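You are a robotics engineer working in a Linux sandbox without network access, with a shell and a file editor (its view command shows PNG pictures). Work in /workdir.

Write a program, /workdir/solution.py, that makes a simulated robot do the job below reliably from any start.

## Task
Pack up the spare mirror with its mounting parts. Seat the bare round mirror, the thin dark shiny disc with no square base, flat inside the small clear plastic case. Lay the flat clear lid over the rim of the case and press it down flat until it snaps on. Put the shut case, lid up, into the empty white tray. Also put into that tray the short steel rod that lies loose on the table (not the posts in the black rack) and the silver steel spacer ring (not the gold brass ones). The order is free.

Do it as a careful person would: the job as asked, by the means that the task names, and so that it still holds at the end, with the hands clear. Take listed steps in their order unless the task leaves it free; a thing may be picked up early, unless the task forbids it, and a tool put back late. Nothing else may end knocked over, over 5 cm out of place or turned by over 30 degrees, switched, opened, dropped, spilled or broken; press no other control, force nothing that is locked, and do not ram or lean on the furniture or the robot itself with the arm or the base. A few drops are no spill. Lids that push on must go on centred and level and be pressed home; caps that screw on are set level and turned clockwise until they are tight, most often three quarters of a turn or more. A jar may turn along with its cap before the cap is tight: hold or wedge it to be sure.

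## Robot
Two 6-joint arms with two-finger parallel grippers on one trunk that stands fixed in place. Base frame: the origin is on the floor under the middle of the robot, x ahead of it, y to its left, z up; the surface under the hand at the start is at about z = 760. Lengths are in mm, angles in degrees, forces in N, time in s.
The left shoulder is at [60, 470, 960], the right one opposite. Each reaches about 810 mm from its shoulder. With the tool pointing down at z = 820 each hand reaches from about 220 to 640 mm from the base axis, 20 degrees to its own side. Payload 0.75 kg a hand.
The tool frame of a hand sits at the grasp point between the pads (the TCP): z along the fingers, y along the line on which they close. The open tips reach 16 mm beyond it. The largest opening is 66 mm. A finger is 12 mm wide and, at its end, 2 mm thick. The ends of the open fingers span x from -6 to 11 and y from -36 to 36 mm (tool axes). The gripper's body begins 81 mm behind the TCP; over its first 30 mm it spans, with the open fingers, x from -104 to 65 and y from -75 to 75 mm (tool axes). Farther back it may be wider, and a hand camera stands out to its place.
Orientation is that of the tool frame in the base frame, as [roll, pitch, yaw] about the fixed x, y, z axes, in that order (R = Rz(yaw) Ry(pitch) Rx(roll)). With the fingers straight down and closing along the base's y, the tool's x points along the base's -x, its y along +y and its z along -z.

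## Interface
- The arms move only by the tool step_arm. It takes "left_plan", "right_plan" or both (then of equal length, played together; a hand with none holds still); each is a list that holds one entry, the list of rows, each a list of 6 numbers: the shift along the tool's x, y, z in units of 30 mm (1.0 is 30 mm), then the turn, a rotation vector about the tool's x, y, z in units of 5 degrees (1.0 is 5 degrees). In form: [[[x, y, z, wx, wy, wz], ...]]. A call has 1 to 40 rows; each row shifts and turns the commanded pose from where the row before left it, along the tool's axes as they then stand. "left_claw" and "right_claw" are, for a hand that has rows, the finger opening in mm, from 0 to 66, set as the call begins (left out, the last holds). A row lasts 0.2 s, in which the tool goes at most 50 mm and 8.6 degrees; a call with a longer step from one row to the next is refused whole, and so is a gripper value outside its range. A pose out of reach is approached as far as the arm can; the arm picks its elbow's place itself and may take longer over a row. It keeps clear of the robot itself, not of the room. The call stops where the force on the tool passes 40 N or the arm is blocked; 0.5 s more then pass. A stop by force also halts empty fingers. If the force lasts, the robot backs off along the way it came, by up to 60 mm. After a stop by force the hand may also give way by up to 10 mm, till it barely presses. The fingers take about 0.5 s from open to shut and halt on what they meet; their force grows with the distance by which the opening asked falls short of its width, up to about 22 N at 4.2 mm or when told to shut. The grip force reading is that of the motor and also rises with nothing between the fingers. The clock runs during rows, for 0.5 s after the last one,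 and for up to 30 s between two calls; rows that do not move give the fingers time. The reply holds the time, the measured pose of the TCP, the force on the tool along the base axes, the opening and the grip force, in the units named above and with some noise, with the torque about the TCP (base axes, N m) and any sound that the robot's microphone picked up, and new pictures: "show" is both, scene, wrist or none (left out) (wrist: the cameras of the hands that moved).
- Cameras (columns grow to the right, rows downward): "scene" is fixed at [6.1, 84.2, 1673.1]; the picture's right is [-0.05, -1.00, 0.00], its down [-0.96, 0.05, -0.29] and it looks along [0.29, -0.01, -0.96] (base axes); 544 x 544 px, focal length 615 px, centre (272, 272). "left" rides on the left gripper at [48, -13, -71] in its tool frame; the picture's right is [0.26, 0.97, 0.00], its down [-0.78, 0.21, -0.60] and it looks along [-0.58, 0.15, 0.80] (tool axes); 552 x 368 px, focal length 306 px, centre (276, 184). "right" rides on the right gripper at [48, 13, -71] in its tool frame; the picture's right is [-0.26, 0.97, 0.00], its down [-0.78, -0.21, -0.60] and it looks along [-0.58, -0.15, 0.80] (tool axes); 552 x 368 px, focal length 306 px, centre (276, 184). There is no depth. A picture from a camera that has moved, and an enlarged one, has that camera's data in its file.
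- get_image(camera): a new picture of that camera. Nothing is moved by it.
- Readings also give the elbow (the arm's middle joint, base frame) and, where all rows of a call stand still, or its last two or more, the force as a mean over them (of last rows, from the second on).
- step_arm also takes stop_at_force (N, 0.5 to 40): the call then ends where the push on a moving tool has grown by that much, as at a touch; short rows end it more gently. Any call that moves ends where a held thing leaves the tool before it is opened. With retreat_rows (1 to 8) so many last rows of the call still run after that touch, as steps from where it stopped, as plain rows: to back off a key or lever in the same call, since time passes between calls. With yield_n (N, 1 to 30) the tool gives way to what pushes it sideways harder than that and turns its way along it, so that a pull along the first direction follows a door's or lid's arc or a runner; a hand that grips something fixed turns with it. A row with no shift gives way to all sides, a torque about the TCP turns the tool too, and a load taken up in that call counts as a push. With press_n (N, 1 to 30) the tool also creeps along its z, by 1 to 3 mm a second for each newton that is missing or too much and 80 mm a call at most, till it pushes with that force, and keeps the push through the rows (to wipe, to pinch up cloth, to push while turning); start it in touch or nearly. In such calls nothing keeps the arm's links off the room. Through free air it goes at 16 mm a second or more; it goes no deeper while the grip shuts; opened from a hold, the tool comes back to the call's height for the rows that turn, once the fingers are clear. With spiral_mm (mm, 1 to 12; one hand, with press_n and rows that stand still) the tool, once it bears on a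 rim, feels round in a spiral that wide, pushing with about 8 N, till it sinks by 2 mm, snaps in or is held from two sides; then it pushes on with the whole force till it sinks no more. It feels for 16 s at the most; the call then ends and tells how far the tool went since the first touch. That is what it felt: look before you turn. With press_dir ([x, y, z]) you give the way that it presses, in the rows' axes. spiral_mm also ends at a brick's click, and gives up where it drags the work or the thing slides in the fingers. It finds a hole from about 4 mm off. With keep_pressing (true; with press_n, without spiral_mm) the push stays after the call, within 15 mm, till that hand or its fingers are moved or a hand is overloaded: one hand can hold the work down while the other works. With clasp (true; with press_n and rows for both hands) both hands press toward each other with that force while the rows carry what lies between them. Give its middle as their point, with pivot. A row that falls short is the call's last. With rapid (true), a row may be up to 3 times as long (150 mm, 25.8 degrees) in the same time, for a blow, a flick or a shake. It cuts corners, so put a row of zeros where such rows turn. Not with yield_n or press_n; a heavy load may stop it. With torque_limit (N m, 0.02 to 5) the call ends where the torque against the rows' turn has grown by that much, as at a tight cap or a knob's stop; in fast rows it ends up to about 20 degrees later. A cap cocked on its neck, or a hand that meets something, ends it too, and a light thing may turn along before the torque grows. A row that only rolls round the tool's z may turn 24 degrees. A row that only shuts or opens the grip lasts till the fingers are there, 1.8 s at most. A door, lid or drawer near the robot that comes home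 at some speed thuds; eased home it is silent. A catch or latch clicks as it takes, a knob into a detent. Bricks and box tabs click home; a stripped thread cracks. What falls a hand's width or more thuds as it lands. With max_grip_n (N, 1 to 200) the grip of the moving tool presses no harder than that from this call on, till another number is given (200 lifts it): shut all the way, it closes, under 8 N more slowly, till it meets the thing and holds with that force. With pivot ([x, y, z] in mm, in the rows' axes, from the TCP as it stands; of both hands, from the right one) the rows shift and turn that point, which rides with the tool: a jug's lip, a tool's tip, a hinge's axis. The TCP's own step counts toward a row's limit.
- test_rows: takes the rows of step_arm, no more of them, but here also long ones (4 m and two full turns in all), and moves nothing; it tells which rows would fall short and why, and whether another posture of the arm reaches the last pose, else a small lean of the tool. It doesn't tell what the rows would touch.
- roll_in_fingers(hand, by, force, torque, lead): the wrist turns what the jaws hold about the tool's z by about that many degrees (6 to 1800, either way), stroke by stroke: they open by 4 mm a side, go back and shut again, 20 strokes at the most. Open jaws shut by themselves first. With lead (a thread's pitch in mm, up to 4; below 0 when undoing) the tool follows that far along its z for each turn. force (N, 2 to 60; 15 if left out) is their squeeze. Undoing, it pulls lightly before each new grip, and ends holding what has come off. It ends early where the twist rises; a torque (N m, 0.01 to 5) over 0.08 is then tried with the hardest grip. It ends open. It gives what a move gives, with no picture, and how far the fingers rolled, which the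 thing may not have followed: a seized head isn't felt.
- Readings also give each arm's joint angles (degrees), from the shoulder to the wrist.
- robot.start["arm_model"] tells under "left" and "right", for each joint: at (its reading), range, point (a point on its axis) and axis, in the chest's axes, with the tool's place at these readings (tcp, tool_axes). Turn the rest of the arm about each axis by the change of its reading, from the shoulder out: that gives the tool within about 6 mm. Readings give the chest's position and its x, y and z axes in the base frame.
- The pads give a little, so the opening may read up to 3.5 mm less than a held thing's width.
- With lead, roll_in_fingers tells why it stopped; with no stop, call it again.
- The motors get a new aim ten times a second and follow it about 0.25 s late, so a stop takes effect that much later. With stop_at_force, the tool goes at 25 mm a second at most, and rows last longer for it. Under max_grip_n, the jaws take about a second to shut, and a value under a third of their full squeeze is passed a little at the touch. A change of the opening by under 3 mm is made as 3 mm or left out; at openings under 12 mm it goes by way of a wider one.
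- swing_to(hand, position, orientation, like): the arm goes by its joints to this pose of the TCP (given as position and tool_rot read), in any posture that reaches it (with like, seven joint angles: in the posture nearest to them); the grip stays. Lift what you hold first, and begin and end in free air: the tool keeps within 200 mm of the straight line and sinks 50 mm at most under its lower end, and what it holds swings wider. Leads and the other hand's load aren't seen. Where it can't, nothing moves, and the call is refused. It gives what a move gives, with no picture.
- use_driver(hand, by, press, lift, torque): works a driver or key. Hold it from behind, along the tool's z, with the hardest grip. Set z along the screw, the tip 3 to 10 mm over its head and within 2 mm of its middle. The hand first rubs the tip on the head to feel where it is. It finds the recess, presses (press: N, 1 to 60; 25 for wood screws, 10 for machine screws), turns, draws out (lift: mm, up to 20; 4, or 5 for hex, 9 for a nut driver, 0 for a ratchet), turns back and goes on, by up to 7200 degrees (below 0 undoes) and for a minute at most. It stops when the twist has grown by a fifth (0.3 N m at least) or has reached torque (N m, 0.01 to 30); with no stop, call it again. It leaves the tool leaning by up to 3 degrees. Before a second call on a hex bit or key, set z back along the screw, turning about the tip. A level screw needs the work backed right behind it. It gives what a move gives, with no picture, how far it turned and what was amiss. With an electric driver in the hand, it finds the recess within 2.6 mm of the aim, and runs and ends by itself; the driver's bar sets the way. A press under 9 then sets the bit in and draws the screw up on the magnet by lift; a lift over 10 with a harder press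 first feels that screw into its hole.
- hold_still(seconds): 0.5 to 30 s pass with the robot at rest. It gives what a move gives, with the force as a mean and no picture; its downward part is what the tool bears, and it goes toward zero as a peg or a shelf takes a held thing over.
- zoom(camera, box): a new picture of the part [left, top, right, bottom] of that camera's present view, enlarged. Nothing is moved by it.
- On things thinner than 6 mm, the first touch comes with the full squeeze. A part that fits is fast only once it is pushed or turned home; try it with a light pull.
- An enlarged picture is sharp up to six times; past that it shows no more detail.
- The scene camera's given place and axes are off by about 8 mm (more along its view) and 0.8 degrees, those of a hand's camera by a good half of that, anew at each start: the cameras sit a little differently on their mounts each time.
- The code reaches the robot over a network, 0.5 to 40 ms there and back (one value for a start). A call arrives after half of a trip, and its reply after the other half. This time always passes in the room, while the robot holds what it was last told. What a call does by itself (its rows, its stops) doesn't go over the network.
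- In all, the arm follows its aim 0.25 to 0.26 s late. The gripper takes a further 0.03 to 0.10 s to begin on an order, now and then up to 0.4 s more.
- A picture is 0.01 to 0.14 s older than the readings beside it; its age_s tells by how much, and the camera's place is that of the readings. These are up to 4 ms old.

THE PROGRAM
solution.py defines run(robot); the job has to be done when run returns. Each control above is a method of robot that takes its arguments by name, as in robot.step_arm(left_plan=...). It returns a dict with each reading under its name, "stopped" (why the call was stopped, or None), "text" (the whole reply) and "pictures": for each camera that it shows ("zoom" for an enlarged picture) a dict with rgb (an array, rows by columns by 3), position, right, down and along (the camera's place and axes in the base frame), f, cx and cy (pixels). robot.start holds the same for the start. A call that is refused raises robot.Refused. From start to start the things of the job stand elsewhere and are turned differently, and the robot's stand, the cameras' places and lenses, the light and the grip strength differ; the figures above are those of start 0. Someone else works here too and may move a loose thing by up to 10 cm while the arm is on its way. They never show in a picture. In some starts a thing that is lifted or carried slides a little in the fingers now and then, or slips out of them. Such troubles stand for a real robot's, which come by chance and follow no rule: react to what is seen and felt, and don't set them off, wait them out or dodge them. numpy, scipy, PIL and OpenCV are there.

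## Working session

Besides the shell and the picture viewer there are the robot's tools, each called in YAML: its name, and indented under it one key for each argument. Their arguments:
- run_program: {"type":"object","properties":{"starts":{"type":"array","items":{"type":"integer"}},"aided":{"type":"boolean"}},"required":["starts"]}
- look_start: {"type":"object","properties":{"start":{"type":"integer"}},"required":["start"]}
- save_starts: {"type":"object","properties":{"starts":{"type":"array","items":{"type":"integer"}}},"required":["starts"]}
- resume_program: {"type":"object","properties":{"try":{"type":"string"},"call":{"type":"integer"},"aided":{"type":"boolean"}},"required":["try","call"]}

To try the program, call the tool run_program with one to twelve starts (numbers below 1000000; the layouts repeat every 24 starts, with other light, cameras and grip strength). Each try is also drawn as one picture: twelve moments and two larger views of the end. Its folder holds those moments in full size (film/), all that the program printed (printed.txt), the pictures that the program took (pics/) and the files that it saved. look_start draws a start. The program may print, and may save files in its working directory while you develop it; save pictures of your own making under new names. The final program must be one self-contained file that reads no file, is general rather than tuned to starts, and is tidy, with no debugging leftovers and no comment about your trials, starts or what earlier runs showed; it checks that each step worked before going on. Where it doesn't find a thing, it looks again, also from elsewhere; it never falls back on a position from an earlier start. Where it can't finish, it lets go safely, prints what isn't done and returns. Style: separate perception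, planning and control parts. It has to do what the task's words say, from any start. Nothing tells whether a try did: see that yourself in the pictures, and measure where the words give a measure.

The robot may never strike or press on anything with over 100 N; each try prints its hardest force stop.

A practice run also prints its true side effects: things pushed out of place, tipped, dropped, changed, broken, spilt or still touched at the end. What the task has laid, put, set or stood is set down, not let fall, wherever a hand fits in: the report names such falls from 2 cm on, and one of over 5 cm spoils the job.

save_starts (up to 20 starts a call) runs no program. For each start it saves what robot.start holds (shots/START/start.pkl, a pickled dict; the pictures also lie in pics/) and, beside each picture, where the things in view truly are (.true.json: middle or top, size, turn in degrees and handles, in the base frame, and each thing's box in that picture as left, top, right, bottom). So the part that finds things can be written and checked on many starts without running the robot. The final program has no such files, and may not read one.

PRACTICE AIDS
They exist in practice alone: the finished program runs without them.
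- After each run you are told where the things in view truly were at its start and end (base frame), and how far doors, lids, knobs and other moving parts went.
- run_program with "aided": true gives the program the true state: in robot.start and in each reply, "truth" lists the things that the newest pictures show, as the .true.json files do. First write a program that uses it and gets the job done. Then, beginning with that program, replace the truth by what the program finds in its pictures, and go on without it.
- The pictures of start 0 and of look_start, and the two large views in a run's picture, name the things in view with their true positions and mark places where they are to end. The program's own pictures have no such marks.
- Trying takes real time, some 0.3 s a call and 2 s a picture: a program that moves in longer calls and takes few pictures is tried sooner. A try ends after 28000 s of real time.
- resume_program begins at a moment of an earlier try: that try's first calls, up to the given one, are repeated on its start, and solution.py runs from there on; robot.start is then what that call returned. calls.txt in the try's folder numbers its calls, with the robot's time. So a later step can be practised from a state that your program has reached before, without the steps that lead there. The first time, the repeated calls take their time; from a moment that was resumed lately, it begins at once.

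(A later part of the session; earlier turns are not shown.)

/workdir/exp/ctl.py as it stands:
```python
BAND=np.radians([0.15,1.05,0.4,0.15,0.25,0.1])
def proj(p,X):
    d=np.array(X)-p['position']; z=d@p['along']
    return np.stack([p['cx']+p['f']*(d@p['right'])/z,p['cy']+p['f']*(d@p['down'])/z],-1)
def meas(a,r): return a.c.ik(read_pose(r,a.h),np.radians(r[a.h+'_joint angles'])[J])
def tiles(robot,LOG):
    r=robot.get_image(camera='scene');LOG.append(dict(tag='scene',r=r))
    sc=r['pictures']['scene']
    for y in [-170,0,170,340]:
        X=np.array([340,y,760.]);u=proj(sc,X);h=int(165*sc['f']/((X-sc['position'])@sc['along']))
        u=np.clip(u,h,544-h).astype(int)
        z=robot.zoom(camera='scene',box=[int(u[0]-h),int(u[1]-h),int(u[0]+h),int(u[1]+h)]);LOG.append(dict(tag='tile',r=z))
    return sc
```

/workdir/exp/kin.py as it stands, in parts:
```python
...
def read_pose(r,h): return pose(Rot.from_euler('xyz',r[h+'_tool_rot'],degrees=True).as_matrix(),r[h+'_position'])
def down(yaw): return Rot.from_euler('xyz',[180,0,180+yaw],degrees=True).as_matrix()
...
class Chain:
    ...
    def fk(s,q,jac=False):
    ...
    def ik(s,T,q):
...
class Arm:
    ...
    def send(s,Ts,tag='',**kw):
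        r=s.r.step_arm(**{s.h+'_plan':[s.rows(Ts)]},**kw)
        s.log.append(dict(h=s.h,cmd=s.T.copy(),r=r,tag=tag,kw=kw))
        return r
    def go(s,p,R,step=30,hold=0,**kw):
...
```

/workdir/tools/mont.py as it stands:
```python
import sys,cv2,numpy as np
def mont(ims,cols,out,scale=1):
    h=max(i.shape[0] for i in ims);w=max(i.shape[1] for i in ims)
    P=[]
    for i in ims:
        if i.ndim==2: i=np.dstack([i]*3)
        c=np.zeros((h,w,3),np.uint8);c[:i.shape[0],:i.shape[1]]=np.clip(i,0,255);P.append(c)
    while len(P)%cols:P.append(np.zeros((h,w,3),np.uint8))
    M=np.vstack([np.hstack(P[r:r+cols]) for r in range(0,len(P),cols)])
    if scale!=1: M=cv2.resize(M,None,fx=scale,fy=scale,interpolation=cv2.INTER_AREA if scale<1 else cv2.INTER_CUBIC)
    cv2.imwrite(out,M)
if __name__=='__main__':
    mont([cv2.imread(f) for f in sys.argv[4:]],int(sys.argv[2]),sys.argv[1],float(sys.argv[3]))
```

```bash
cd /workdir; cat > /tmp/t.py <<'E'
exec(open('exp/kin.py').read())
np.set_printoptions(precision=2,suppress=True,linewidth=200,floatmode='fixed',sign=' ')
import sys
st,L=pickle.load(open(sys.argv[1]+'/log.pkl','rb'))
c=Chain(st,'right');q0=None
f=lambda v,n=1:' '.join(f'{x:.{n}f}' for x in v)
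for e in L:
    if e['tag'] not in sys.argv[2].split(','): continue
    r=e['r']
    q=np.radians(r['right_joint angles'])[J];T=read_pose(r,'right')
    qm=c.ik(T,q);qc=c.ik(e['cmd'],q)
    if e['tag']=='ctl':
        G=e['target'];print('ctl',f(T[:3,3]-G[:3,3]),'|',f(np.degrees(qm-c.ik(G,q)),2),'| lead',f(np.degrees(qc-qm),2))
    elif e['tag']=='fine': print(f(e['cmd'][:3,3]),'>',f(T[:3,3]),'|',f(np.degrees(qc-qm),2))
    else: print(e['tag'],r['t'],f(e['cmd'][:3,3]),'>',f(T[:3,3]),f(r['right_tool_rot']),'|',f(np.degrees(qc-qm),2),'F',f(r['right_force']),r['stopped'],[ (k,v) for k,v in r.items() if k not in st and 'mean' not in k and 'allow' not in k])
E
python3 /tmp/t.py runs/006_start0 fine,ctl,touch,after,press,up;python3 /tmp/t.py runs/006_start4 ctl,touch,after,press,up; python3 tools/mont.py v/a.png 2 1.4 $(ls runs/006_start4/pics/*zoom.png | tail -2)
```

```text
300.0 -20.0 848.0 > 301.5 -18.7 855.2 | 0.07 0.74 0.12 0.02 -0.06 0.17
300.0 -20.0 846.0 > 301.7 -18.3 855.0 | 0.07 0.95 0.11 0.02 -0.03 0.17
300.0 -20.0 844.0 > 301.9 -17.7 854.3 | 0.04 1.03 0.23 0.06 -0.09 0.13
300.0 -20.0 842.0 > 302.1 -17.4 851.0 | 0.05 0.86 0.26 0.06 0.04 0.13
300.0 -20.0 840.0 > 302.3 -17.2 849.6 | 0.08 0.92 0.28 0.01 0.05 0.18
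300.0 -20.0 838.0 > 302.3 -17.5 847.4 | 0.07 0.91 0.26 0.06 -0.01 0.16
300.0 -20.0 836.0 > 302.1 -17.4 845.6 | 0.05 0.93 0.26 0.06 -0.03 0.13
300.0 -20.0 834.0 > 301.8 -17.9 842.2 | 0.08 0.76 0.30 -0.03 -0.16 0.19
300.0 -19.5 834.0 > 301.9 -17.8 841.9 | 0.07 0.82 0.11 0.07 0.01 0.15
300.0 -19.0 834.0 > 301.9 -17.8 841.8 | 0.10 0.90 -0.05 0.07 0.09 0.18
300.0 -18.5 834.0 > 301.7 -18.1 840.7 | 0.12 0.82 -0.12 0.07 0.02 0.19
300.0 -18.0 834.0 > 302.1 -17.4 840.0 | 0.17 0.75 -0.14 0.02 0.20 0.26
300.0 -17.5 834.0 > 302.1 -17.2 840.1 | 0.18 0.81 -0.23 0.02 0.23 0.28
300.0 -17.0 834.0 > 302.6 -16.4 840.2 | 0.22 0.72 -0.05 0.02 0.14 0.31
300.0 -16.5 834.0 > 302.2 -16.1 840.2 | 0.21 0.85 -0.29 -0.03 0.34 0.32
300.0 -16.0 834.0 > 301.6 -15.3 840.0 | 0.13 0.83 -0.31 -0.03 0.37 0.24
300.0 -15.5 834.0 > 301.6 -15.2 840.0 | 0.15 0.90 -0.44 -0.03 0.43 0.26
300.0 -15.0 834.0 > 301.9 -14.6 839.6 | 0.18 0.83 -0.38 -0.03 0.45 0.29
300.0 -14.5 834.0 > 301.8 -13.9 840.6 | 0.12 0.91 -0.34 0.07 0.36 0.20
300.0 -14.0 834.0 > 301.8 -13.7 840.7 | 0.14 0.97 -0.43 0.07 0.40 0.21
300.0 -13.5 834.0 > 301.2 -12.9 840.4 | 0.06 0.95 -0.45 0.07 0.44 0.14
300.0 -13.0 834.0 > 301.2 -12.8 840.4 | 0.08 1.02 -0.58 0.07 0.50 0.16
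300.5 -13.0 834.0 > 301.2 -12.6 840.3 | 0.02 1.03 -0.61 0.07 0.53 0.10
301.0 -13.0 834.0 > 301.4 -12.0 840.2 | -0.04 0.94 -0.47 0.07 0.47 0.04
301.5 -13.0 834.0 > 301.5 -11.8 840.2 | -0.09 0.94 -0.48 0.07 0.48 -0.01
302.0 -13.0 834.0 > 301.8 -11.0 839.7 | -0.15 0.78 -0.28 0.07 0.44 -0.07
302.5 -13.0 834.0 > 301.9 -10.9 839.5 | -0.19 0.78 -0.33 0.07 0.49 -0.12
303.0 -13.0 834.0 > 303.0 -11.1 840.2 | -0.12 0.82 -0.25 0.07 0.37 -0.05
303.5 -13.0 834.0 > 303.1 -11.0 840.2 | -0.17 0.84 -0.29 0.07 0.39 -0.19
304.0 -13.0 834.0 > 304.1 -11.2 839.6 | -0.11 0.78 -0.30 0.07 0.47 -0.13
304.5 -13.0 834.0 > 304.5 -11.3 839.6 | -0.11 0.81 -0.36 0.07 0.49 -0.14
305.0 -13.0 834.0 > 304.4 -11.7 839.6 | -0.15 0.78 -0.30 0.08 0.24 -0.18
305.5 -13.0 834.0 > 304.5 -11.6 839.7 | -0.20 0.81 -0.33 0.08 0.24 -0.22
306.0 -13.0 834.0 > 305.3 -10.6 840.0 | -0.22 0.78 -0.23 0.07 0.39 -0.24
306.5 -13.0 834.0 > 305.4 -10.5 840.0 | -0.26 0.80 -0.27 0.07 0.41 -0.28
307.0 -13.0 834.0 > 306.8 -10.6 840.4 | -0.17 0.77 -0.12 0.07 0.29 -0.19
ctl -1.5 -0.1 -4.3 | 0.22 0.46 0.05 -0.21 -0.16 0.33 | lead -0.07 -1.51 0.35 0.21 -0.09 -0.43
ctl -1.0 -0.0 -0.9 | 0.12 0.04 0.10 -0.05 -0.06 0.16 | lead -0.27 -1.55 0.30 0.26 0.31 -0.60
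ctl -0.8 -0.1 0.4 | 0.08 0.02 -0.13 -0.01 0.33 0.10 | lead -0.35 -1.53 -0.27 0.22 -0.08 -0.54
ctl 1.3 0.2 0.1 | -0.12 -0.01 -0.01 0.01 -0.20 -0.11 | lead -0.22 -1.50 0.41 0.20 -0.05 -0.33
ctl -0.2 0.2 -1.3 | -0.03 0.19 -0.09 0.19 -0.00 -0.03 | lead -0.12 0.86 -0.31 0.03 0.25 -0.07
ctl 0.4 -1.4 -1.9 | -0.06 0.38 -0.31 -0.14 0.55 -0.02 | lead -0.09 -1.43 0.71 -0.01 -0.30 -0.08
ctl -0.1 -1.0 -3.6 | 0.07 0.32 0.15 -0.31 -0.18 0.18 | lead 0.08 -1.75 0.56 0.16 -0.12 -0.28
ctl 0.6 0.5 0.9 | 0.05 -0.09 -0.02 -0.23 -0.13 0.22 | lead -0.20 -1.66 -0.38 0.39 0.38 -0.32
ctl 1.4 0.0 -0.1 | -0.18 0.03 -0.04 0.10 -0.17 -0.16 | lead -0.06 1.02 -0.36 0.05 -0.08 0.26
ctl 0.0 0.8 -1.1 | 0.06 0.15 -0.05 -0.04 -0.24 0.23 | lead 0.09 0.90 -0.35 0.19 0.49 -0.13
ctl 0.0 0.0 0.9 | 0.02 0.15 -0.46 -0.06 0.62 0.20 | lead -0.17 -1.20 0.06 0.21 -0.14 -0.34
ctl -0.1 -0.3 0.5 | 0.01 0.12 -0.33 -0.06 0.52 0.20 | lead -0.16 -1.32 0.73 0.21 -0.77 -0.54
ctl -0.8 -1.0 -5.8 | 0.01 0.59 0.11 0.07 -0.20 0.22 | lead 0.14 -1.64 0.29 0.08 -0.05 -0.32
ctl -0.4 1.3 0.8 | 0.09 0.05 -0.27 0.05 0.14 0.01 | lead 0.06 -1.69 -0.13 0.10 0.11 -0.33
ctl -0.1 0.3 2.0 | -0.00 -0.10 -0.24 0.09 0.39 -0.10 | lead -0.15 -1.59 0.64 0.06 -0.14 -0.22
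ctl -1.5 -1.6 -1.3 | 0.01 0.07 0.14 0.16 0.34 -0.11 | lead -0.16 0.98 0.50 -0.01 -0.59 -0.21
ctl -1.2 -0.9 -4.3 | 0.10 0.47 0.04 -0.09 0.02 0.22 | lead -0.25 -1.52 0.36 -0.06 -0.27 -0.32
ctl 0.3 -0.8 -0.7 | -0.03 0.07 0.02 -0.11 0.08 0.19 | lead -0.22 -1.58 0.38 -0.04 -0.33 -0.51
ctl 0.7 -1.0 -0.5 | -0.10 -0.00 0.12 -0.06 -0.03 0.10 | lead -0.15 -1.58 0.28 -0.09 -0.22 -0.42
ctl 0.5 1.2 1.9 | 0.13 -0.25 0.08 -0.31 -0.34 0.03 | lead 0.02 -1.33 -0.48 0.16 0.09 -0.35
ctl 0.4 0.5 -0.1 | 0.06 0.07 -0.11 -0.20 -0.04 0.01 | lead 0.09 0.98 -0.29 0.35 0.29 0.09
ctl -0.9 -0.2 -1.1 | 0.01 0.18 -0.10 0.21 0.23 0.20 | lead -0.16 -1.23 0.50 0.14 0.02 -0.10
ctl -0.5 -1.2 -1.7 | -0.03 0.13 0.12 0.06 0.11 0.11 | lead -0.12 -1.35 0.39 -0.21 -0.36 -0.01
ctl 1.2 -0.2 -1.1 | -0.05 0.10 0.03 -0.20 -0.22 0.09 | lead -0.10 -1.45 -0.43 0.05 -0.03 0.01
touch 102.9 270.0 -230.0 760.0 > 273.5 -224.8 777.4 178.9 0.6 -180.0 | 0.03 2.83 0.54 -0.50 -2.15 0.45 F -1.6 -2.5 -0.8 stopped in row 18 (right hand): the force on the tool changed by as much as was asked; the commanded pose now lies on the row's line, as far along as the tool got [('stopped in row 18 (right hand)', "the force on the tool changed by as much as was asked; the commanded pose now lies on the row's line, as far along as the tool got")]
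after 104.0 270.0 -230.0 760.0 > 273.5 -224.8 777.5 178.9 0.6 -180.0 | 0.03 2.85 0.54 -0.50 -2.17 0.45 F -0.5 -2.5 -2.2 None []
press 105.5 270.0 -230.0 760.0 > 273.8 -224.1 777.4 178.7 0.7 -180.0 | 0.02 2.83 0.53 -0.61 -1.93 0.53 F -3.7 -3.4 14.1 None []
after 106.7 270.0 -230.0 760.0 > 273.8 -224.1 777.4 178.7 0.7 -180.0 | 0.02 2.83 0.53 -0.61 -1.93 0.53 F -4.4 -3.9 14.9 None []
press 107.9 270.0 -230.0 760.0 > 273.7 -224.4 777.4 178.9 0.7 -179.9 | -0.04 2.81 0.58 -0.36 -2.11 0.37 F -1.4 -2.7 2.3 stopped in row 4 (right hand): the force on the tool passed its limit at 44 N (the readings are from after the stop); the commanded pose is now the measured one [('stops so far', '1, the hardest at 44 N'), ('stopped in row 4 (right hand)', 'the force on the tool passed its limit at 44 N (the readings are from after the stop); the commanded pose is now the measured one')]
after 109.5 270.0 -230.0 760.0 > 273.5 -223.9 777.6 178.7 0.6 -179.9 | 0.01 2.85 0.57 -0.75 -2.05 0.73 F -1.9 0.1 0.3 None [('stops so far', '1, the hardest at 44 N')]
up 110.5 270.0 -230.0 820.0 > 269.2 -229.0 827.4 179.6 -0.2 -179.9 | 0.03 1.17 0.24 -0.60 -1.25 0.57 F -1.1 -0.2 -9.6 None [('stops so far', '1, the hardest at 44 N')]
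ctl -0.1 -0.8 -5.2 | -0.03 0.61 -0.04 -0.02 -0.12 0.20 | lead -0.28 -1.66 0.44 0.17 -0.13 -0.30
ctl -0.2 -0.4 0.5 | -0.02 -0.33 0.51 0.06 -0.48 0.17 | lead -0.28 -1.32 -0.11 0.09 0.23 -0.47
ctl -0.3 -1.3 0.0 | -0.06 -0.30 0.55 0.05 -0.34 0.14 | lead -0.24 1.35 -0.95 0.10 0.57 -0.44
ctl -1.3 -0.7 -2.0 | 0.06 0.12 0.19 0.09 -0.04 -0.15 | lead 0.09 1.23 -1.14 0.06 0.61 -0.15
ctl -1.9 -1.8 -2.9 | 0.07 0.10 0.42 0.06 -0.02 0.13 | lead -0.22 0.95 -0.82 0.09 0.27 -0.23
ctl -0.2 -0.1 -0.4 | -0.06 0.16 -0.22 0.23 0.29 -0.07 | lead -0.16 -1.21 -0.60 -0.07 -0.04 -0.03
ctl 0.1 0.3 -0.1 | -0.02 0.11 -0.18 0.09 0.12 -0.18 | lead 0.17 -1.32 0.58 -0.24 -0.37 0.08
ctl -0.0 0.3 0.0 | -0.01 0.09 -0.17 0.09 0.13 -0.17 | lead 0.16 -1.41 0.74 -0.24 -0.38 0.07
ctl -1.1 1.9 -2.9 | 0.18 0.82 -0.94 0.08 0.61 -0.09 | lead -0.03 0.23 0.54 -0.23 -0.86 0.19
ctl -0.6 1.9 -4.8 | 0.19 0.82 -0.52 -0.10 -0.12 0.10 | lead -0.34 -1.87 1.06 -0.05 -0.74 0.00
ctl 0.5 -1.2 -0.7 | -0.03 -0.09 0.32 -0.24 -0.24 0.13 | lead -0.31 -1.77 0.74 0.09 -0.62 -0.03
ctl 0.5 -2.1 -3.1 | -0.21 0.24 0.20 0.13 -0.03 0.10 | lead -0.13 0.81 -0.60 -0.04 0.28 0.00
ctl -0.4 -2.1 -6.3 | -0.09 0.63 0.14 0.06 -0.05 0.13 | lead 0.24 -1.68 0.26 0.04 -0.20 -0.23
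ctl 0.8 0.7 0.2 | -0.04 0.02 -0.08 0.01 -0.16 -0.21 | lead 0.28 -1.70 -0.32 0.08 -0.09 0.11
ctl -1.1 0.1 0.9 | 0.17 -0.14 0.06 -0.15 0.12 0.08 | lead 0.11 -1.54 0.34 0.24 0.13 0.03
ctl -1.9 -1.8 -1.6 | 0.14 -0.07 0.47 -0.12 0.01 0.24 | lead -0.29 1.12 -0.07 0.21 0.24 -0.13
ctl -0.8 -1.8 -4.0 | -0.03 0.45 0.01 0.05 0.26 0.03 | lead -0.12 -1.50 -0.41 0.05 -0.11 -0.13
ctl -0.3 0.3 -0.8 | 0.02 0.27 -0.34 0.08 0.34 0.07 | lead -0.17 -1.77 -0.06 0.02 -0.59 -0.17
ctl 0.6 1.7 1.9 | 0.00 -0.17 -0.07 0.09 -0.29 0.04 | lead -0.15 -1.60 0.47 0.01 -0.30 -0.14
ctl -1.3 -2.0 -5.1 | -0.02 0.65 -0.13 0.12 0.47 0.00 | lead -0.13 0.40 0.53 -0.03 -0.22 -0.10
ctl -0.9 -0.8 -6.6 | 0.06 0.70 0.08 -0.03 -0.24 0.04 | lead 0.09 -1.75 -0.48 0.12 -0.03 0.06
ctl 0.2 0.4 1.7 | -0.01 0.03 -0.41 0.05 0.51 -0.06 | lead -0.14 -1.77 -0.07 0.04 -0.26 0.16
ctl 0.3 0.8 1.5 | -0.01 -0.24 0.13 0.08 -0.29 -0.08 | lead -0.14 -1.51 0.27 0.01 0.03 0.18
ctl -0.4 -1.0 -2.7 | 0.00 0.37 -0.14 -0.03 0.30 0.08 | lead -0.15 0.68 -0.26 0.12 -0.05 0.02
touch 102.8 270.0 -230.0 760.0 > 272.4 -223.4 775.9 178.9 0.8 179.9 | -0.38 2.59 0.49 -0.20 -1.73 -0.30 F -0.1 -0.2 1.8 stopped in row 18 (right hand): the force on the tool changed by as much as was asked; the commanded pose now lies on the row's line, as far along as the tool got [('stopped in row 18 (right hand)', "the force on the tool changed by as much as was asked; the commanded pose now lies on the row's line, as far along as the tool got")]
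after 103.9 270.0 -230.0 760.0 > 272.3 -223.4 775.9 178.9 0.8 179.9 | -0.39 2.60 0.48 -0.20 -1.72 -0.32 F 0.3 1.6 1.7 None []
press 105.4 270.0 -230.0 760.0 > 272.5 -223.0 775.9 178.7 0.9 179.8 | -0.38 2.63 0.41 -0.30 -1.46 -0.32 F -2.5 -1.5 14.6 None []
after 106.5 270.0 -230.0 760.0 > 272.5 -223.2 775.9 178.7 0.9 179.8 | -0.36 2.65 0.37 -0.30 -1.45 -0.29 F -2.4 -1.0 13.7 None []
press 107.8 270.0 -230.0 760.0 > 272.5 -223.2 775.9 178.7 0.8 179.7 | -0.31 2.62 0.42 -0.44 -1.54 -0.23 F -0.3 1.4 3.7 stopped in row 4 (right hand): the force on the tool passed its limit at 46 N (the readings are from after the stop); the commanded pose is now the measured one [('stops so far', '1, the hardest at 46 N'), ('stopped in row 4 (right hand)', 'the force on the tool passed its limit at 46 N (the readings are from after the stop); the commanded pose is now the measured one')]
after 108.9 270.0 -230.0 760.0 > 272.5 -223.4 775.9 178.7 0.8 179.6 | -0.29 2.64 0.39 -0.44 -1.52 -0.31 F -0.8 1.2 3.8 None [('stops so far', '1, the hardest at 46 N')]
up 110.3 270.0 -230.0 820.0 > 268.9 -228.1 826.8 179.5 0.3 179.9 | -0.31 1.21 0.01 -0.15 -0.65 -0.30 F -1.7 -2.3 -11.9 None [('stops so far', '1, the hardest at 46 N')]
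```

View /workdir/v/a.png

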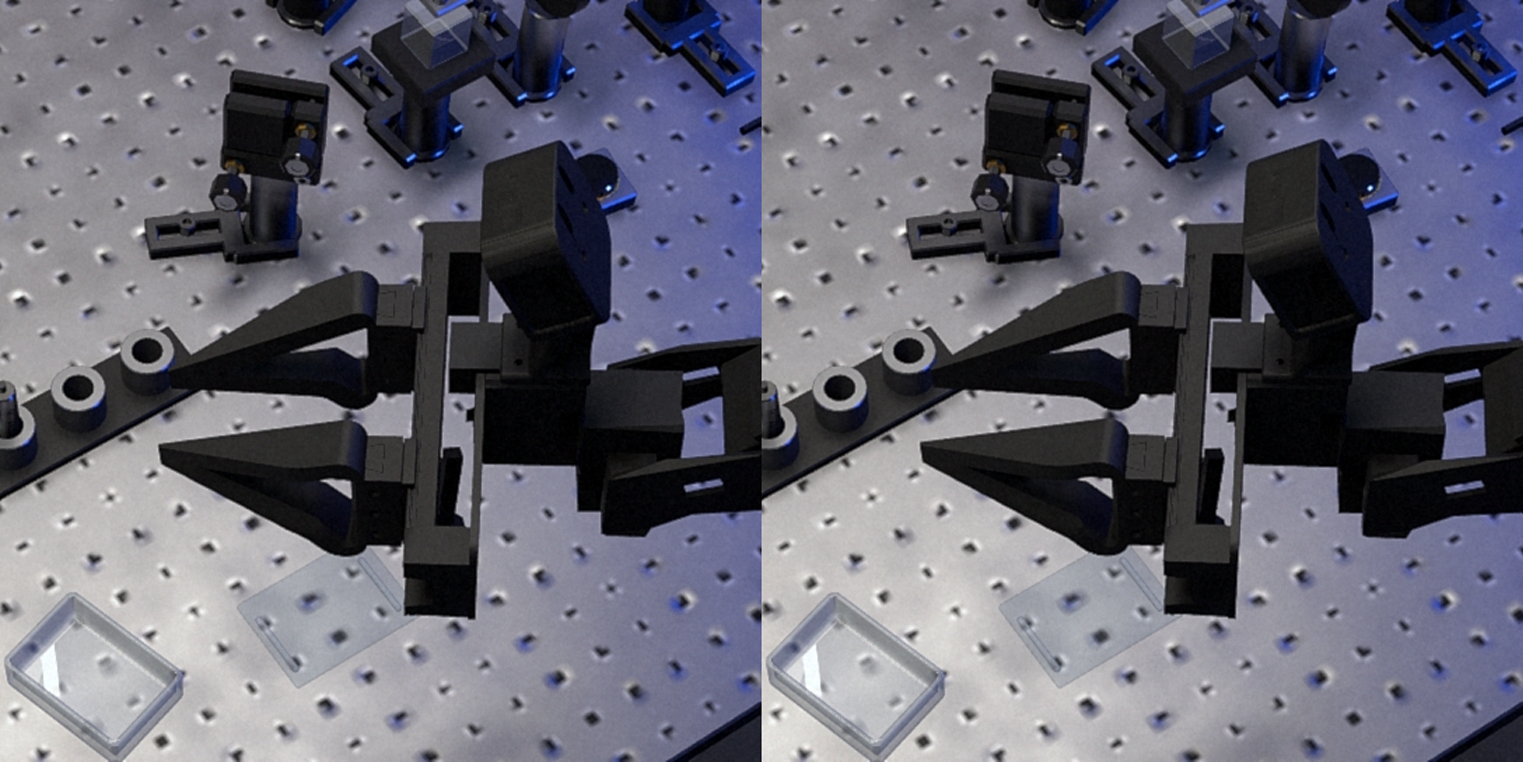

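```bash
cd /workdir; python3 /tmp/t.py runs/006_start4 side | cut -c1-300; cat exp/kin.py exp/ctl.py > solution.py; cat >> solution.py <<'E'
def run(robot):
    LOG=[]
    try: body(robot,LOG)
    finally: pickle.dump((robot.start,LOG),open('log.pkl','wb'))
def body(robot,LOG):
    R=Arm(robot,'right',LOG)
    R.go([300,-30,850],down(0),tag='go')
    q0=R.q.copy()
    for j,step,n in [(5,0.2,6),(0,0.06,8),(1,0.2,12),(2,0.15,9),(4,0.2,6)]:
        seq=list(range(1,n+1))+list(range(n-1,-n-1,-1))+list(range(-n+1,n+1))+[0]
        for a in seq:
            q=q0.copy();q[j]+=np.radians(a*step)
            R.send([R.c.fk(q)],tag=f'j{j}')
    for k in range(8):
        R.go([300,-30,870],down(0),tag='repU')
        R.go([300,-30,830],down(0),step=5 if k<4 else 20,tag='repD')
E
```

```text
side 115.4 330.0 -50.0 1000.0 > 326.4 -58.0 1015.4 151.6 82.1 -156.1 | -2.96 7.37 0.40 -12.16 14.15 4.76 F 1.4 3.3 7.2 None [('right hand out of reach, approached as far as the arm can', 'row 14 (row 14: joint 6 at its end (1 is at the shoulder); short by 3.0 mm and 4.0 degrees)'), ('stops so far', 
side 116.1 330.0 -50.0 1000.0 > 327.0 -58.5 1014.8 146.9 81.7 -161.3 | -3.13 7.28 0.38 -13.16 14.00 94.64 F 1.2 -0.4 6.5 None [('right hand out of reach, approached as far as the arm can', 'row 1 (row 1: joint 6 at its end (1 is at the shoulder); short by 1.0 mm and 6.0 degrees)'), ('stops so far', 
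```

run_program:
  starts: [4]
  aided: true

```text
start 4: the program ran to its end; ended at 172 s after 227 calls; force stops 0; side effects: none; picture: runs/007_start4/film.png
truly, at the start (base frame, mm): round mirror middle [225.0, -63.0, 763.0], turned -105.0 degrees; edge case top [378.0, -26.0, 764.0], turned -163.0 degrees; clear optics case middle [378.0, -26.0, 771.0], turned -163.0 degrees; drying tray top [393.0, 250.0, 761.0], turned 12.0 degrees; steel post middle [293.0, 143.0, 766.0], turned -174.0 degrees; drying tray middle [393.0, 250.0, 769.0], turned 12.0 degrees; steel spacer middle [391.0, 133.0, 765.0], turned -174.0 degrees; lid middle [520.0, 210.0, 810.0], turned -90.0 degrees; lid middle [535.0, 385.0, 943.0], turned -90.0 degrees; crystal jar middle [520.0, 210.0, 786.0], turned -90.0 degrees; lab beaker middle [535.0, 290.0, 807.0], turned -90.0 degrees; optics case lid middle [350.0, -140.0, 763.0], turned -90.0 degrees; thumbscrew middle [508.0, 133.0, 775.0], turned -90.0 degrees; deionised water bottle middle [535.0, 385.0, 854.0], turned -90.0 degrees; upper mirror knob middle [517.0, -232.0, 862.0], turned to 0.0 degrees (shut 0.0, open 120.0); long optical post middle [510.0, -20.0, 803.0], turned -90.0 degrees
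truly, at the end (base frame, mm): round mirror middle [225.0, -63.0, 763.0], turned -105.0 degrees; edge case top [378.0, -26.0, 764.0], turned -163.0 degrees; clear optics case middle [378.0, -26.0, 771.0], turned -163.0 degrees; drying tray top [393.0, 250.0, 761.0], turned 12.0 degrees; steel post middle [293.0, 143.0, 766.0], turned -174.0 degrees; drying tray middle [393.0, 250.0, 769.0], turned 12.0 degrees; steel spacer middle [391.0, 133.0, 765.0], turned -174.0 degrees; optics case lid middle [350.0, -140.0, 763.0], turned -90.0 degrees; long optical post middle [510.0, -20.0, 803.0], turned -90.0 degrees; short optical post middle [510.0, -60.0, 791.0], turned -90.0 degrees; post rack middle [510.0, -80.0, 773.0], turned -90.0 degrees; lid middle [520.0, 210.0, 810.0], turned -90.0 degrees; lid middle [535.0, 385.0, 943.0], turned -90.0 degrees; thumbscrew middle [508.0, 87.0, 775.0], turned -90.0 degrees; thumbscrew middle [532.0, 64.0, 775.0], turned -90.0 degrees; crystal jar middle [520.0, 210.0, 786.0], turned -90.0 degrees
truly, parts that move: upper mirror knob turns from 0 (shut) to 120 (open) degrees: 0 at the start, 0 to 0 on the way, 0 at the end
```

```bash
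cd /workdir; cat > tools/plot.py <<'E'
import cv2,numpy as np
COL=[(0,0,0),(0,0,255),(0,160,0),(255,0,0),(0,160,200),(200,0,200),(200,160,0),(120,120,120)]
def plot(series,title='',w=520,h=300,xs=None,line=True,ylim=None):
    im=np.full((h,w,3),255,np.uint8)
    lo=min(np.min(s) for s in series);hi=max(np.max(s) for s in series)+1e-9
    if ylim: lo,hi=ylim
    if xs is None: xs=[np.arange(len(s)) for s in series]
    x0=min(np.min(x) for x in xs);x1=max(np.max(x) for x in xs)+1e-9
    for t in np.linspace(lo,hi,5):
        y=int(h-15-(t-lo)/(hi-lo)*(h-35));cv2.line(im,(40,y),(w,y),(225,225,225));cv2.putText(im,f'{t:.2f}',(0,y+4),0,.35,(0,0,0))
    for k,(s,x) in enumerate(zip(series,xs)):
        P=np.c_[45+(np.array(x)-x0)/(x1-x0)*(w-55),h-15-(np.array(s)-lo)/(hi-lo)*(h-35)].astype(np.int32)
        if line: cv2.polylines(im,[P],False,COL[k%8],1,cv2.LINE_AA)
        for p in P: cv2.circle(im,tuple(int(v) for v in p),2,COL[k%8],-1)
    cv2.putText(im,f'{title}  x {x0:.1f}..{x1:.1f}',(50,12),0,.42,(0,0,0))
    return im
E
cat > /tmp/t2.py <<'E'
exec(open('exp/kin.py').read())
import sys;sys.path.insert(0,'tools')
from plot import plot;from mont import mont
st,L=pickle.load(open('runs/007_start4/log.pkl','rb'))
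c=Chain(st,'right');ims=[]
for j in [5,0,1,2,4]:
    QM=[];QC=[]
    for e in L:
        if e['tag']!=f'j{j}': continue
        r=e['r'];q=np.radians(r['right_joint angles'])[J];T=read_pose(r,'right')
        QM.append(c.ik(T,q));QC.append(c.ik(e['cmd'],q))
    QM=np.degrees(np.array(QM)-QC[-1]);QC=np.degrees(np.array(QC)-QC[-1])
    ims.append(plot([QC[:,j]]+[QM[:,k] for k in range(6)],f'j{j}'))
mont(ims,3,'v/a.png')
for e in L:
    if e['tag']=='repD': print(e['r']['right_position'],e['r']['right_tool_rot'])
E
python3 /tmp/t2.py
```

```text
[301.5, -26.5, 841.5] [179.2, 0.7, -179.8]
[301.9, -25.6, 842.5] [179.2, 0.7, -179.8]
[301.4, -26.1, 841.8] [179.3, 0.6, -179.8]
[301.8, -25.8, 842.6] [179.2, 0.7, -179.8]
[302.1, -23.8, 844.0] [179.3, 0.6, -179.8]
[301.8, -25.3, 844.0] [179.3, 0.7, -179.8]
[302.1, -24.7, 842.7] [179.3, 0.7, -179.9]
[301.1, -26.4, 844.7] [179.3, 0.7, -179.9]
```

View /workdir/v/a.png

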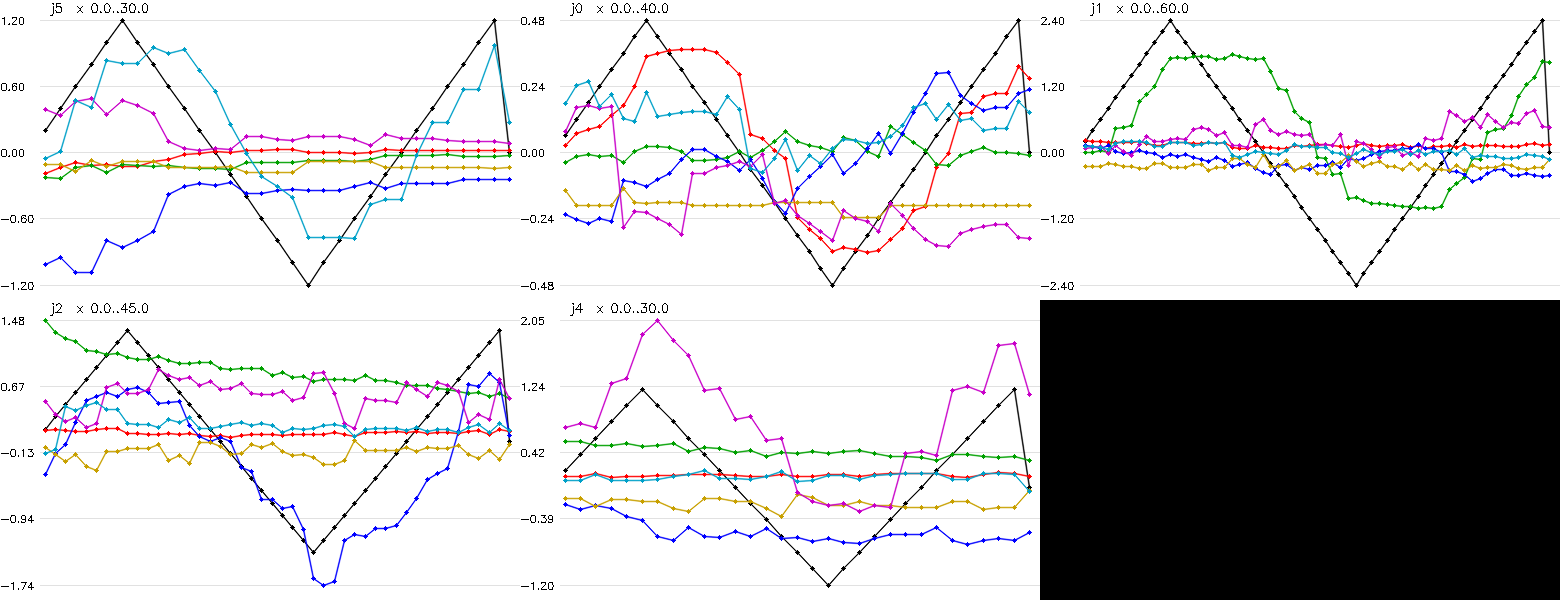

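```bash
cd /workdir; mkdir -p src; cat > src/p0_head.py <<'E'
"""Pack the spare mirror in its case and put case, rod and spacer ring into the tray.

Lengths are in mm and angles in radians unless a name or comment says otherwise.
"""
import itertools
from dataclasses import dataclass, replace

import cv2
import numpy as np
from scipy import ndimage
from scipy.optimize import least_squares
from scipy.spatial import cKDTree
from scipy.spatial.transform import Rotation

TABLE = 760.0
HOLE_PITCH = 25.0
DEG = np.pi / 180


# --------------------------------------------------------------------------------------
# Geometry
# --------------------------------------------------------------------------------------

def rot(vector):
    return Rotation.from_rotvec(vector).as_matrix()


def rotvec(matrix):
    return Rotation.from_matrix(matrix).as_rotvec()


def rot_z(angle):
    c, s = np.cos(angle), np.sin(angle)
    return np.array([[c, -s, 0], [s, c, 0], [0, 0, 1.0]])


def pose(rotation, position):
    out = np.eye(4)
    out[:3, :3], out[:3, 3] = rotation, position
    return out


def inverse(p):
    return pose(p[:3, :3].T, -p[:3, :3].T @ p[:3, 3])


def apply(p, points):
    return np.asarray(points, float) @ p[:3, :3].T + p[:3, 3]


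def nudged(p, twist):
    """The pose shifted by twist[:3] and turned in place by twist[3:], both in outer axes."""
    return pose(rot(twist[3:]) @ p[:3, :3], p[:3, 3] + twist[:3])


def twist_between(a, b):
    return np.r_[b[:3, 3] - a[:3, 3], rotvec(b[:3, :3] @ a[:3, :3].T)]


def wrap(angle, period=2 * np.pi):
    return (angle + period / 2) % period - period / 2


def at_height(xy, z):
    xy = np.asarray(xy, float)
    return np.concatenate([xy, np.full(xy.shape[:-1] + (1,), float(z))], -1)
E
cat > src/p1_view.py <<'E'


# --------------------------------------------------------------------------------------
# Perception: pictures and the hole grid of the table
# --------------------------------------------------------------------------------------

class View:
    """A picture with its camera. `pose` has the picture's right, down and along as axes."""

    def __init__(self, picture):
        axes = np.column_stack([picture["right"], picture["down"], picture["along"]])
        self.pose = pose(Rotation.from_matrix(axes).as_matrix(), picture["position"])
        self.f = float(picture["f"])
        self.centre = np.array([picture["cx"], picture["cy"]]) - 0.5
        self.rgb = np.asarray(picture["rgb"], np.float32)
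        self.valid = np.ones(self.rgb.shape[:2], np.uint8)

    @property
    def eye(self):
        return self.pose[:3, 3]

    def project(self, points, camera=None):
        local = apply(inverse(self.pose if camera is None else camera), points)
        return self.centre + self.f * local[..., :2] / np.maximum(local[..., 2:], 1.0)

    def on_plane(self, pixels, z, camera=None):
        camera = self.pose if camera is None else camera
        rays = at_height((np.asarray(pixels, float) - self.centre) / self.f, 1) @ camera[:3, :3].T
        return camera[:2, 3] + rays[..., :2] * (z - camera[2, 3]) / np.minimum(rays[..., 2:], -1e-3)

    def pixels_per_mm(self, point):
        return self.f / np.maximum((np.asarray(point) - self.eye) @ self.pose[:3, 2], 1.0)

    def shows(self, pixels, margin=2):
        rows, cols = self.valid.shape
        u, v = np.rint(pixels[..., 0]).astype(int), np.rint(pixels[..., 1]).astype(int)
        inside = (u >= margin) & (v >= margin) & (u < cols - margin) & (v < rows - margin)
        return inside & (self.valid[np.clip(v, 0, rows - 1), np.clip(u, 0, cols - 1)] > 0)

    def flatten(self, grid, z):
        """The picture as seen from straight above on the level z, and where it is valid."""
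        pixels = self.project(at_height(grid.points(), z)).astype(np.float32)
        image = cv2.remap(self.rgb, pixels, None, cv2.INTER_LINEAR, borderMode=cv2.BORDER_REPLICATE)
        return image, self.shows(pixels)


class Grid:
    """A raster over the table: rows run along x, columns along y."""

    def __init__(self, low, high, step):
        self.low, self.step = np.array(low, float), step
        self.shape = tuple(np.ceil((np.array(high) - self.low) / step).astype(int))

    def points(self):
        return self.place(np.moveaxis(np.indices(self.shape), 0, -1))

    def place(self, index):
        return self.low + self.step * np.asarray(index, float)

    def index(self, xy):
        return (np.asarray(xy, float) - self.low) / self.step


def blur(image, sigma):
    return cv2.GaussianBlur(image, (0, 0), sigma)


def disc(radius):
    size = 2 * int(round(radius)) + 1
    return cv2.getStructuringElement(cv2.MORPH_ELLIPSE, (size, size))


def find_holes(view, grid):
    """Pixels and dark areas of the tapped holes that a view shows within the grid."""
    image, valid = view.flatten(grid, TABLE)
    grey = blur(np.log(image[..., :2].mean(2) + 8), 0.7 / grid.step)
    bright = cv2.morphologyEx(grey, cv2.MORPH_CLOSE, disc(7 / grid.step))
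    depth = bright - grey
    smooth = blur(depth, 1.5 / grid.step)
    reach = int(round(6 / grid.step))
    usable = cv2.erode(valid.astype(np.uint8), disc(reach + 1), borderValue=0) > 0
    peaks = (smooth == cv2.dilate(smooth, disc(9 / grid.step))) & (smooth > 0.18)
    offsets = np.moveaxis(np.indices((2 * reach + 1,) * 2), 0, -1) - reach
    places, areas = [], []
    for i, j in np.argwhere(peaks & usable & (bright > np.log(40))):
        patch = depth[i - reach:i + reach + 1, j - reach:j + reach + 1]
        weight = np.maximum(patch - 0.55 * smooth[i, j], 0)
        middle = np.tensordot(weight, offsets, 2) / weight.sum()
        area = np.count_nonzero(weight) * grid.step ** 2
        if area < 85 and np.abs(middle).max() * grid.step < 2:
            places.append(grid.place(middle + (i, j)))
            areas.append(area)
    places = np.reshape(places, (-1, 2))
    return view.project(at_height(places, TABLE)), np.array(areas)
E
cat > tools/env.py <<'E'
import glob,sys,pickle,json,time
sys.path.insert(0,'/workdir/tools')
from plot import plot
from mont import mont
for _f in sorted(glob.glob('/workdir/src/p*.py')): exec(compile(open(_f).read(),_f,'exec'))
np.set_printoptions(precision=2,suppress=True,linewidth=200)
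def bgr(im): return np.ascontiguousarray(np.clip(im,0,255).astype(np.uint8)[...,::-1])
def dots(im,P,col=(0,255,0),r=1):
    for p in np.reshape(P,(-1,2)):
        if np.all(np.abs(p)<5000): cv2.circle(im,(int(round(p[0]*8)),int(round(p[1]*8))),int(r*8),col,-1,cv2.LINE_AA,3)
    return im
E
cat > /tmp/t3.py <<'E'
exec(open('tools/env.py').read())
ims=[]
for run in ['006_start0','006_start4']:
    st,L=pickle.load(open(f'runs/{run}/log.pkl','rb'))
    V=[View(e['r']['pictures']['zoom']) for e in L if e['tag']=='tile']
    g=Grid((150,-350),(560,520),0.55)
    M=np.zeros(g.shape+(3,),np.float32);H=[]
    for v in V:
        im,ok=v.flatten(g,TABLE);M[ok]=im[ok]
        t=time.time();px,a=find_holes(v,Grid((150,-350),(560,520),1.0));H.append(v.on_plane(px,TABLE));print(len(px),time.time()-t,np.median(im[ok],0))
    H=np.vstack(H)
    ims.append(dots(bgr(M),g.index(H)[:,::-1],r=1.5))
mont(ims,1,'v/a.png')
E
python3 /tmp/t3.py
```

```text
159 0.03426694869995117 [175.8  163.85 168.36]
151 0.03254532814025879 [207.66 192.53 189.29]
134 0.03192019462585449 [204.05 189.65 184.31]
138 0.03215289115905762 [184.89 171.71 166.31]
166 0.03239703178405762 [150.8  149.49 160.88]
158 0.03393220901489258 [189.37 186.68 187.05]
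127 0.03235268592834473 [199.25 196.43 193.79]
120 0.03310537338256836 [196.65 194.71 190.98]
```

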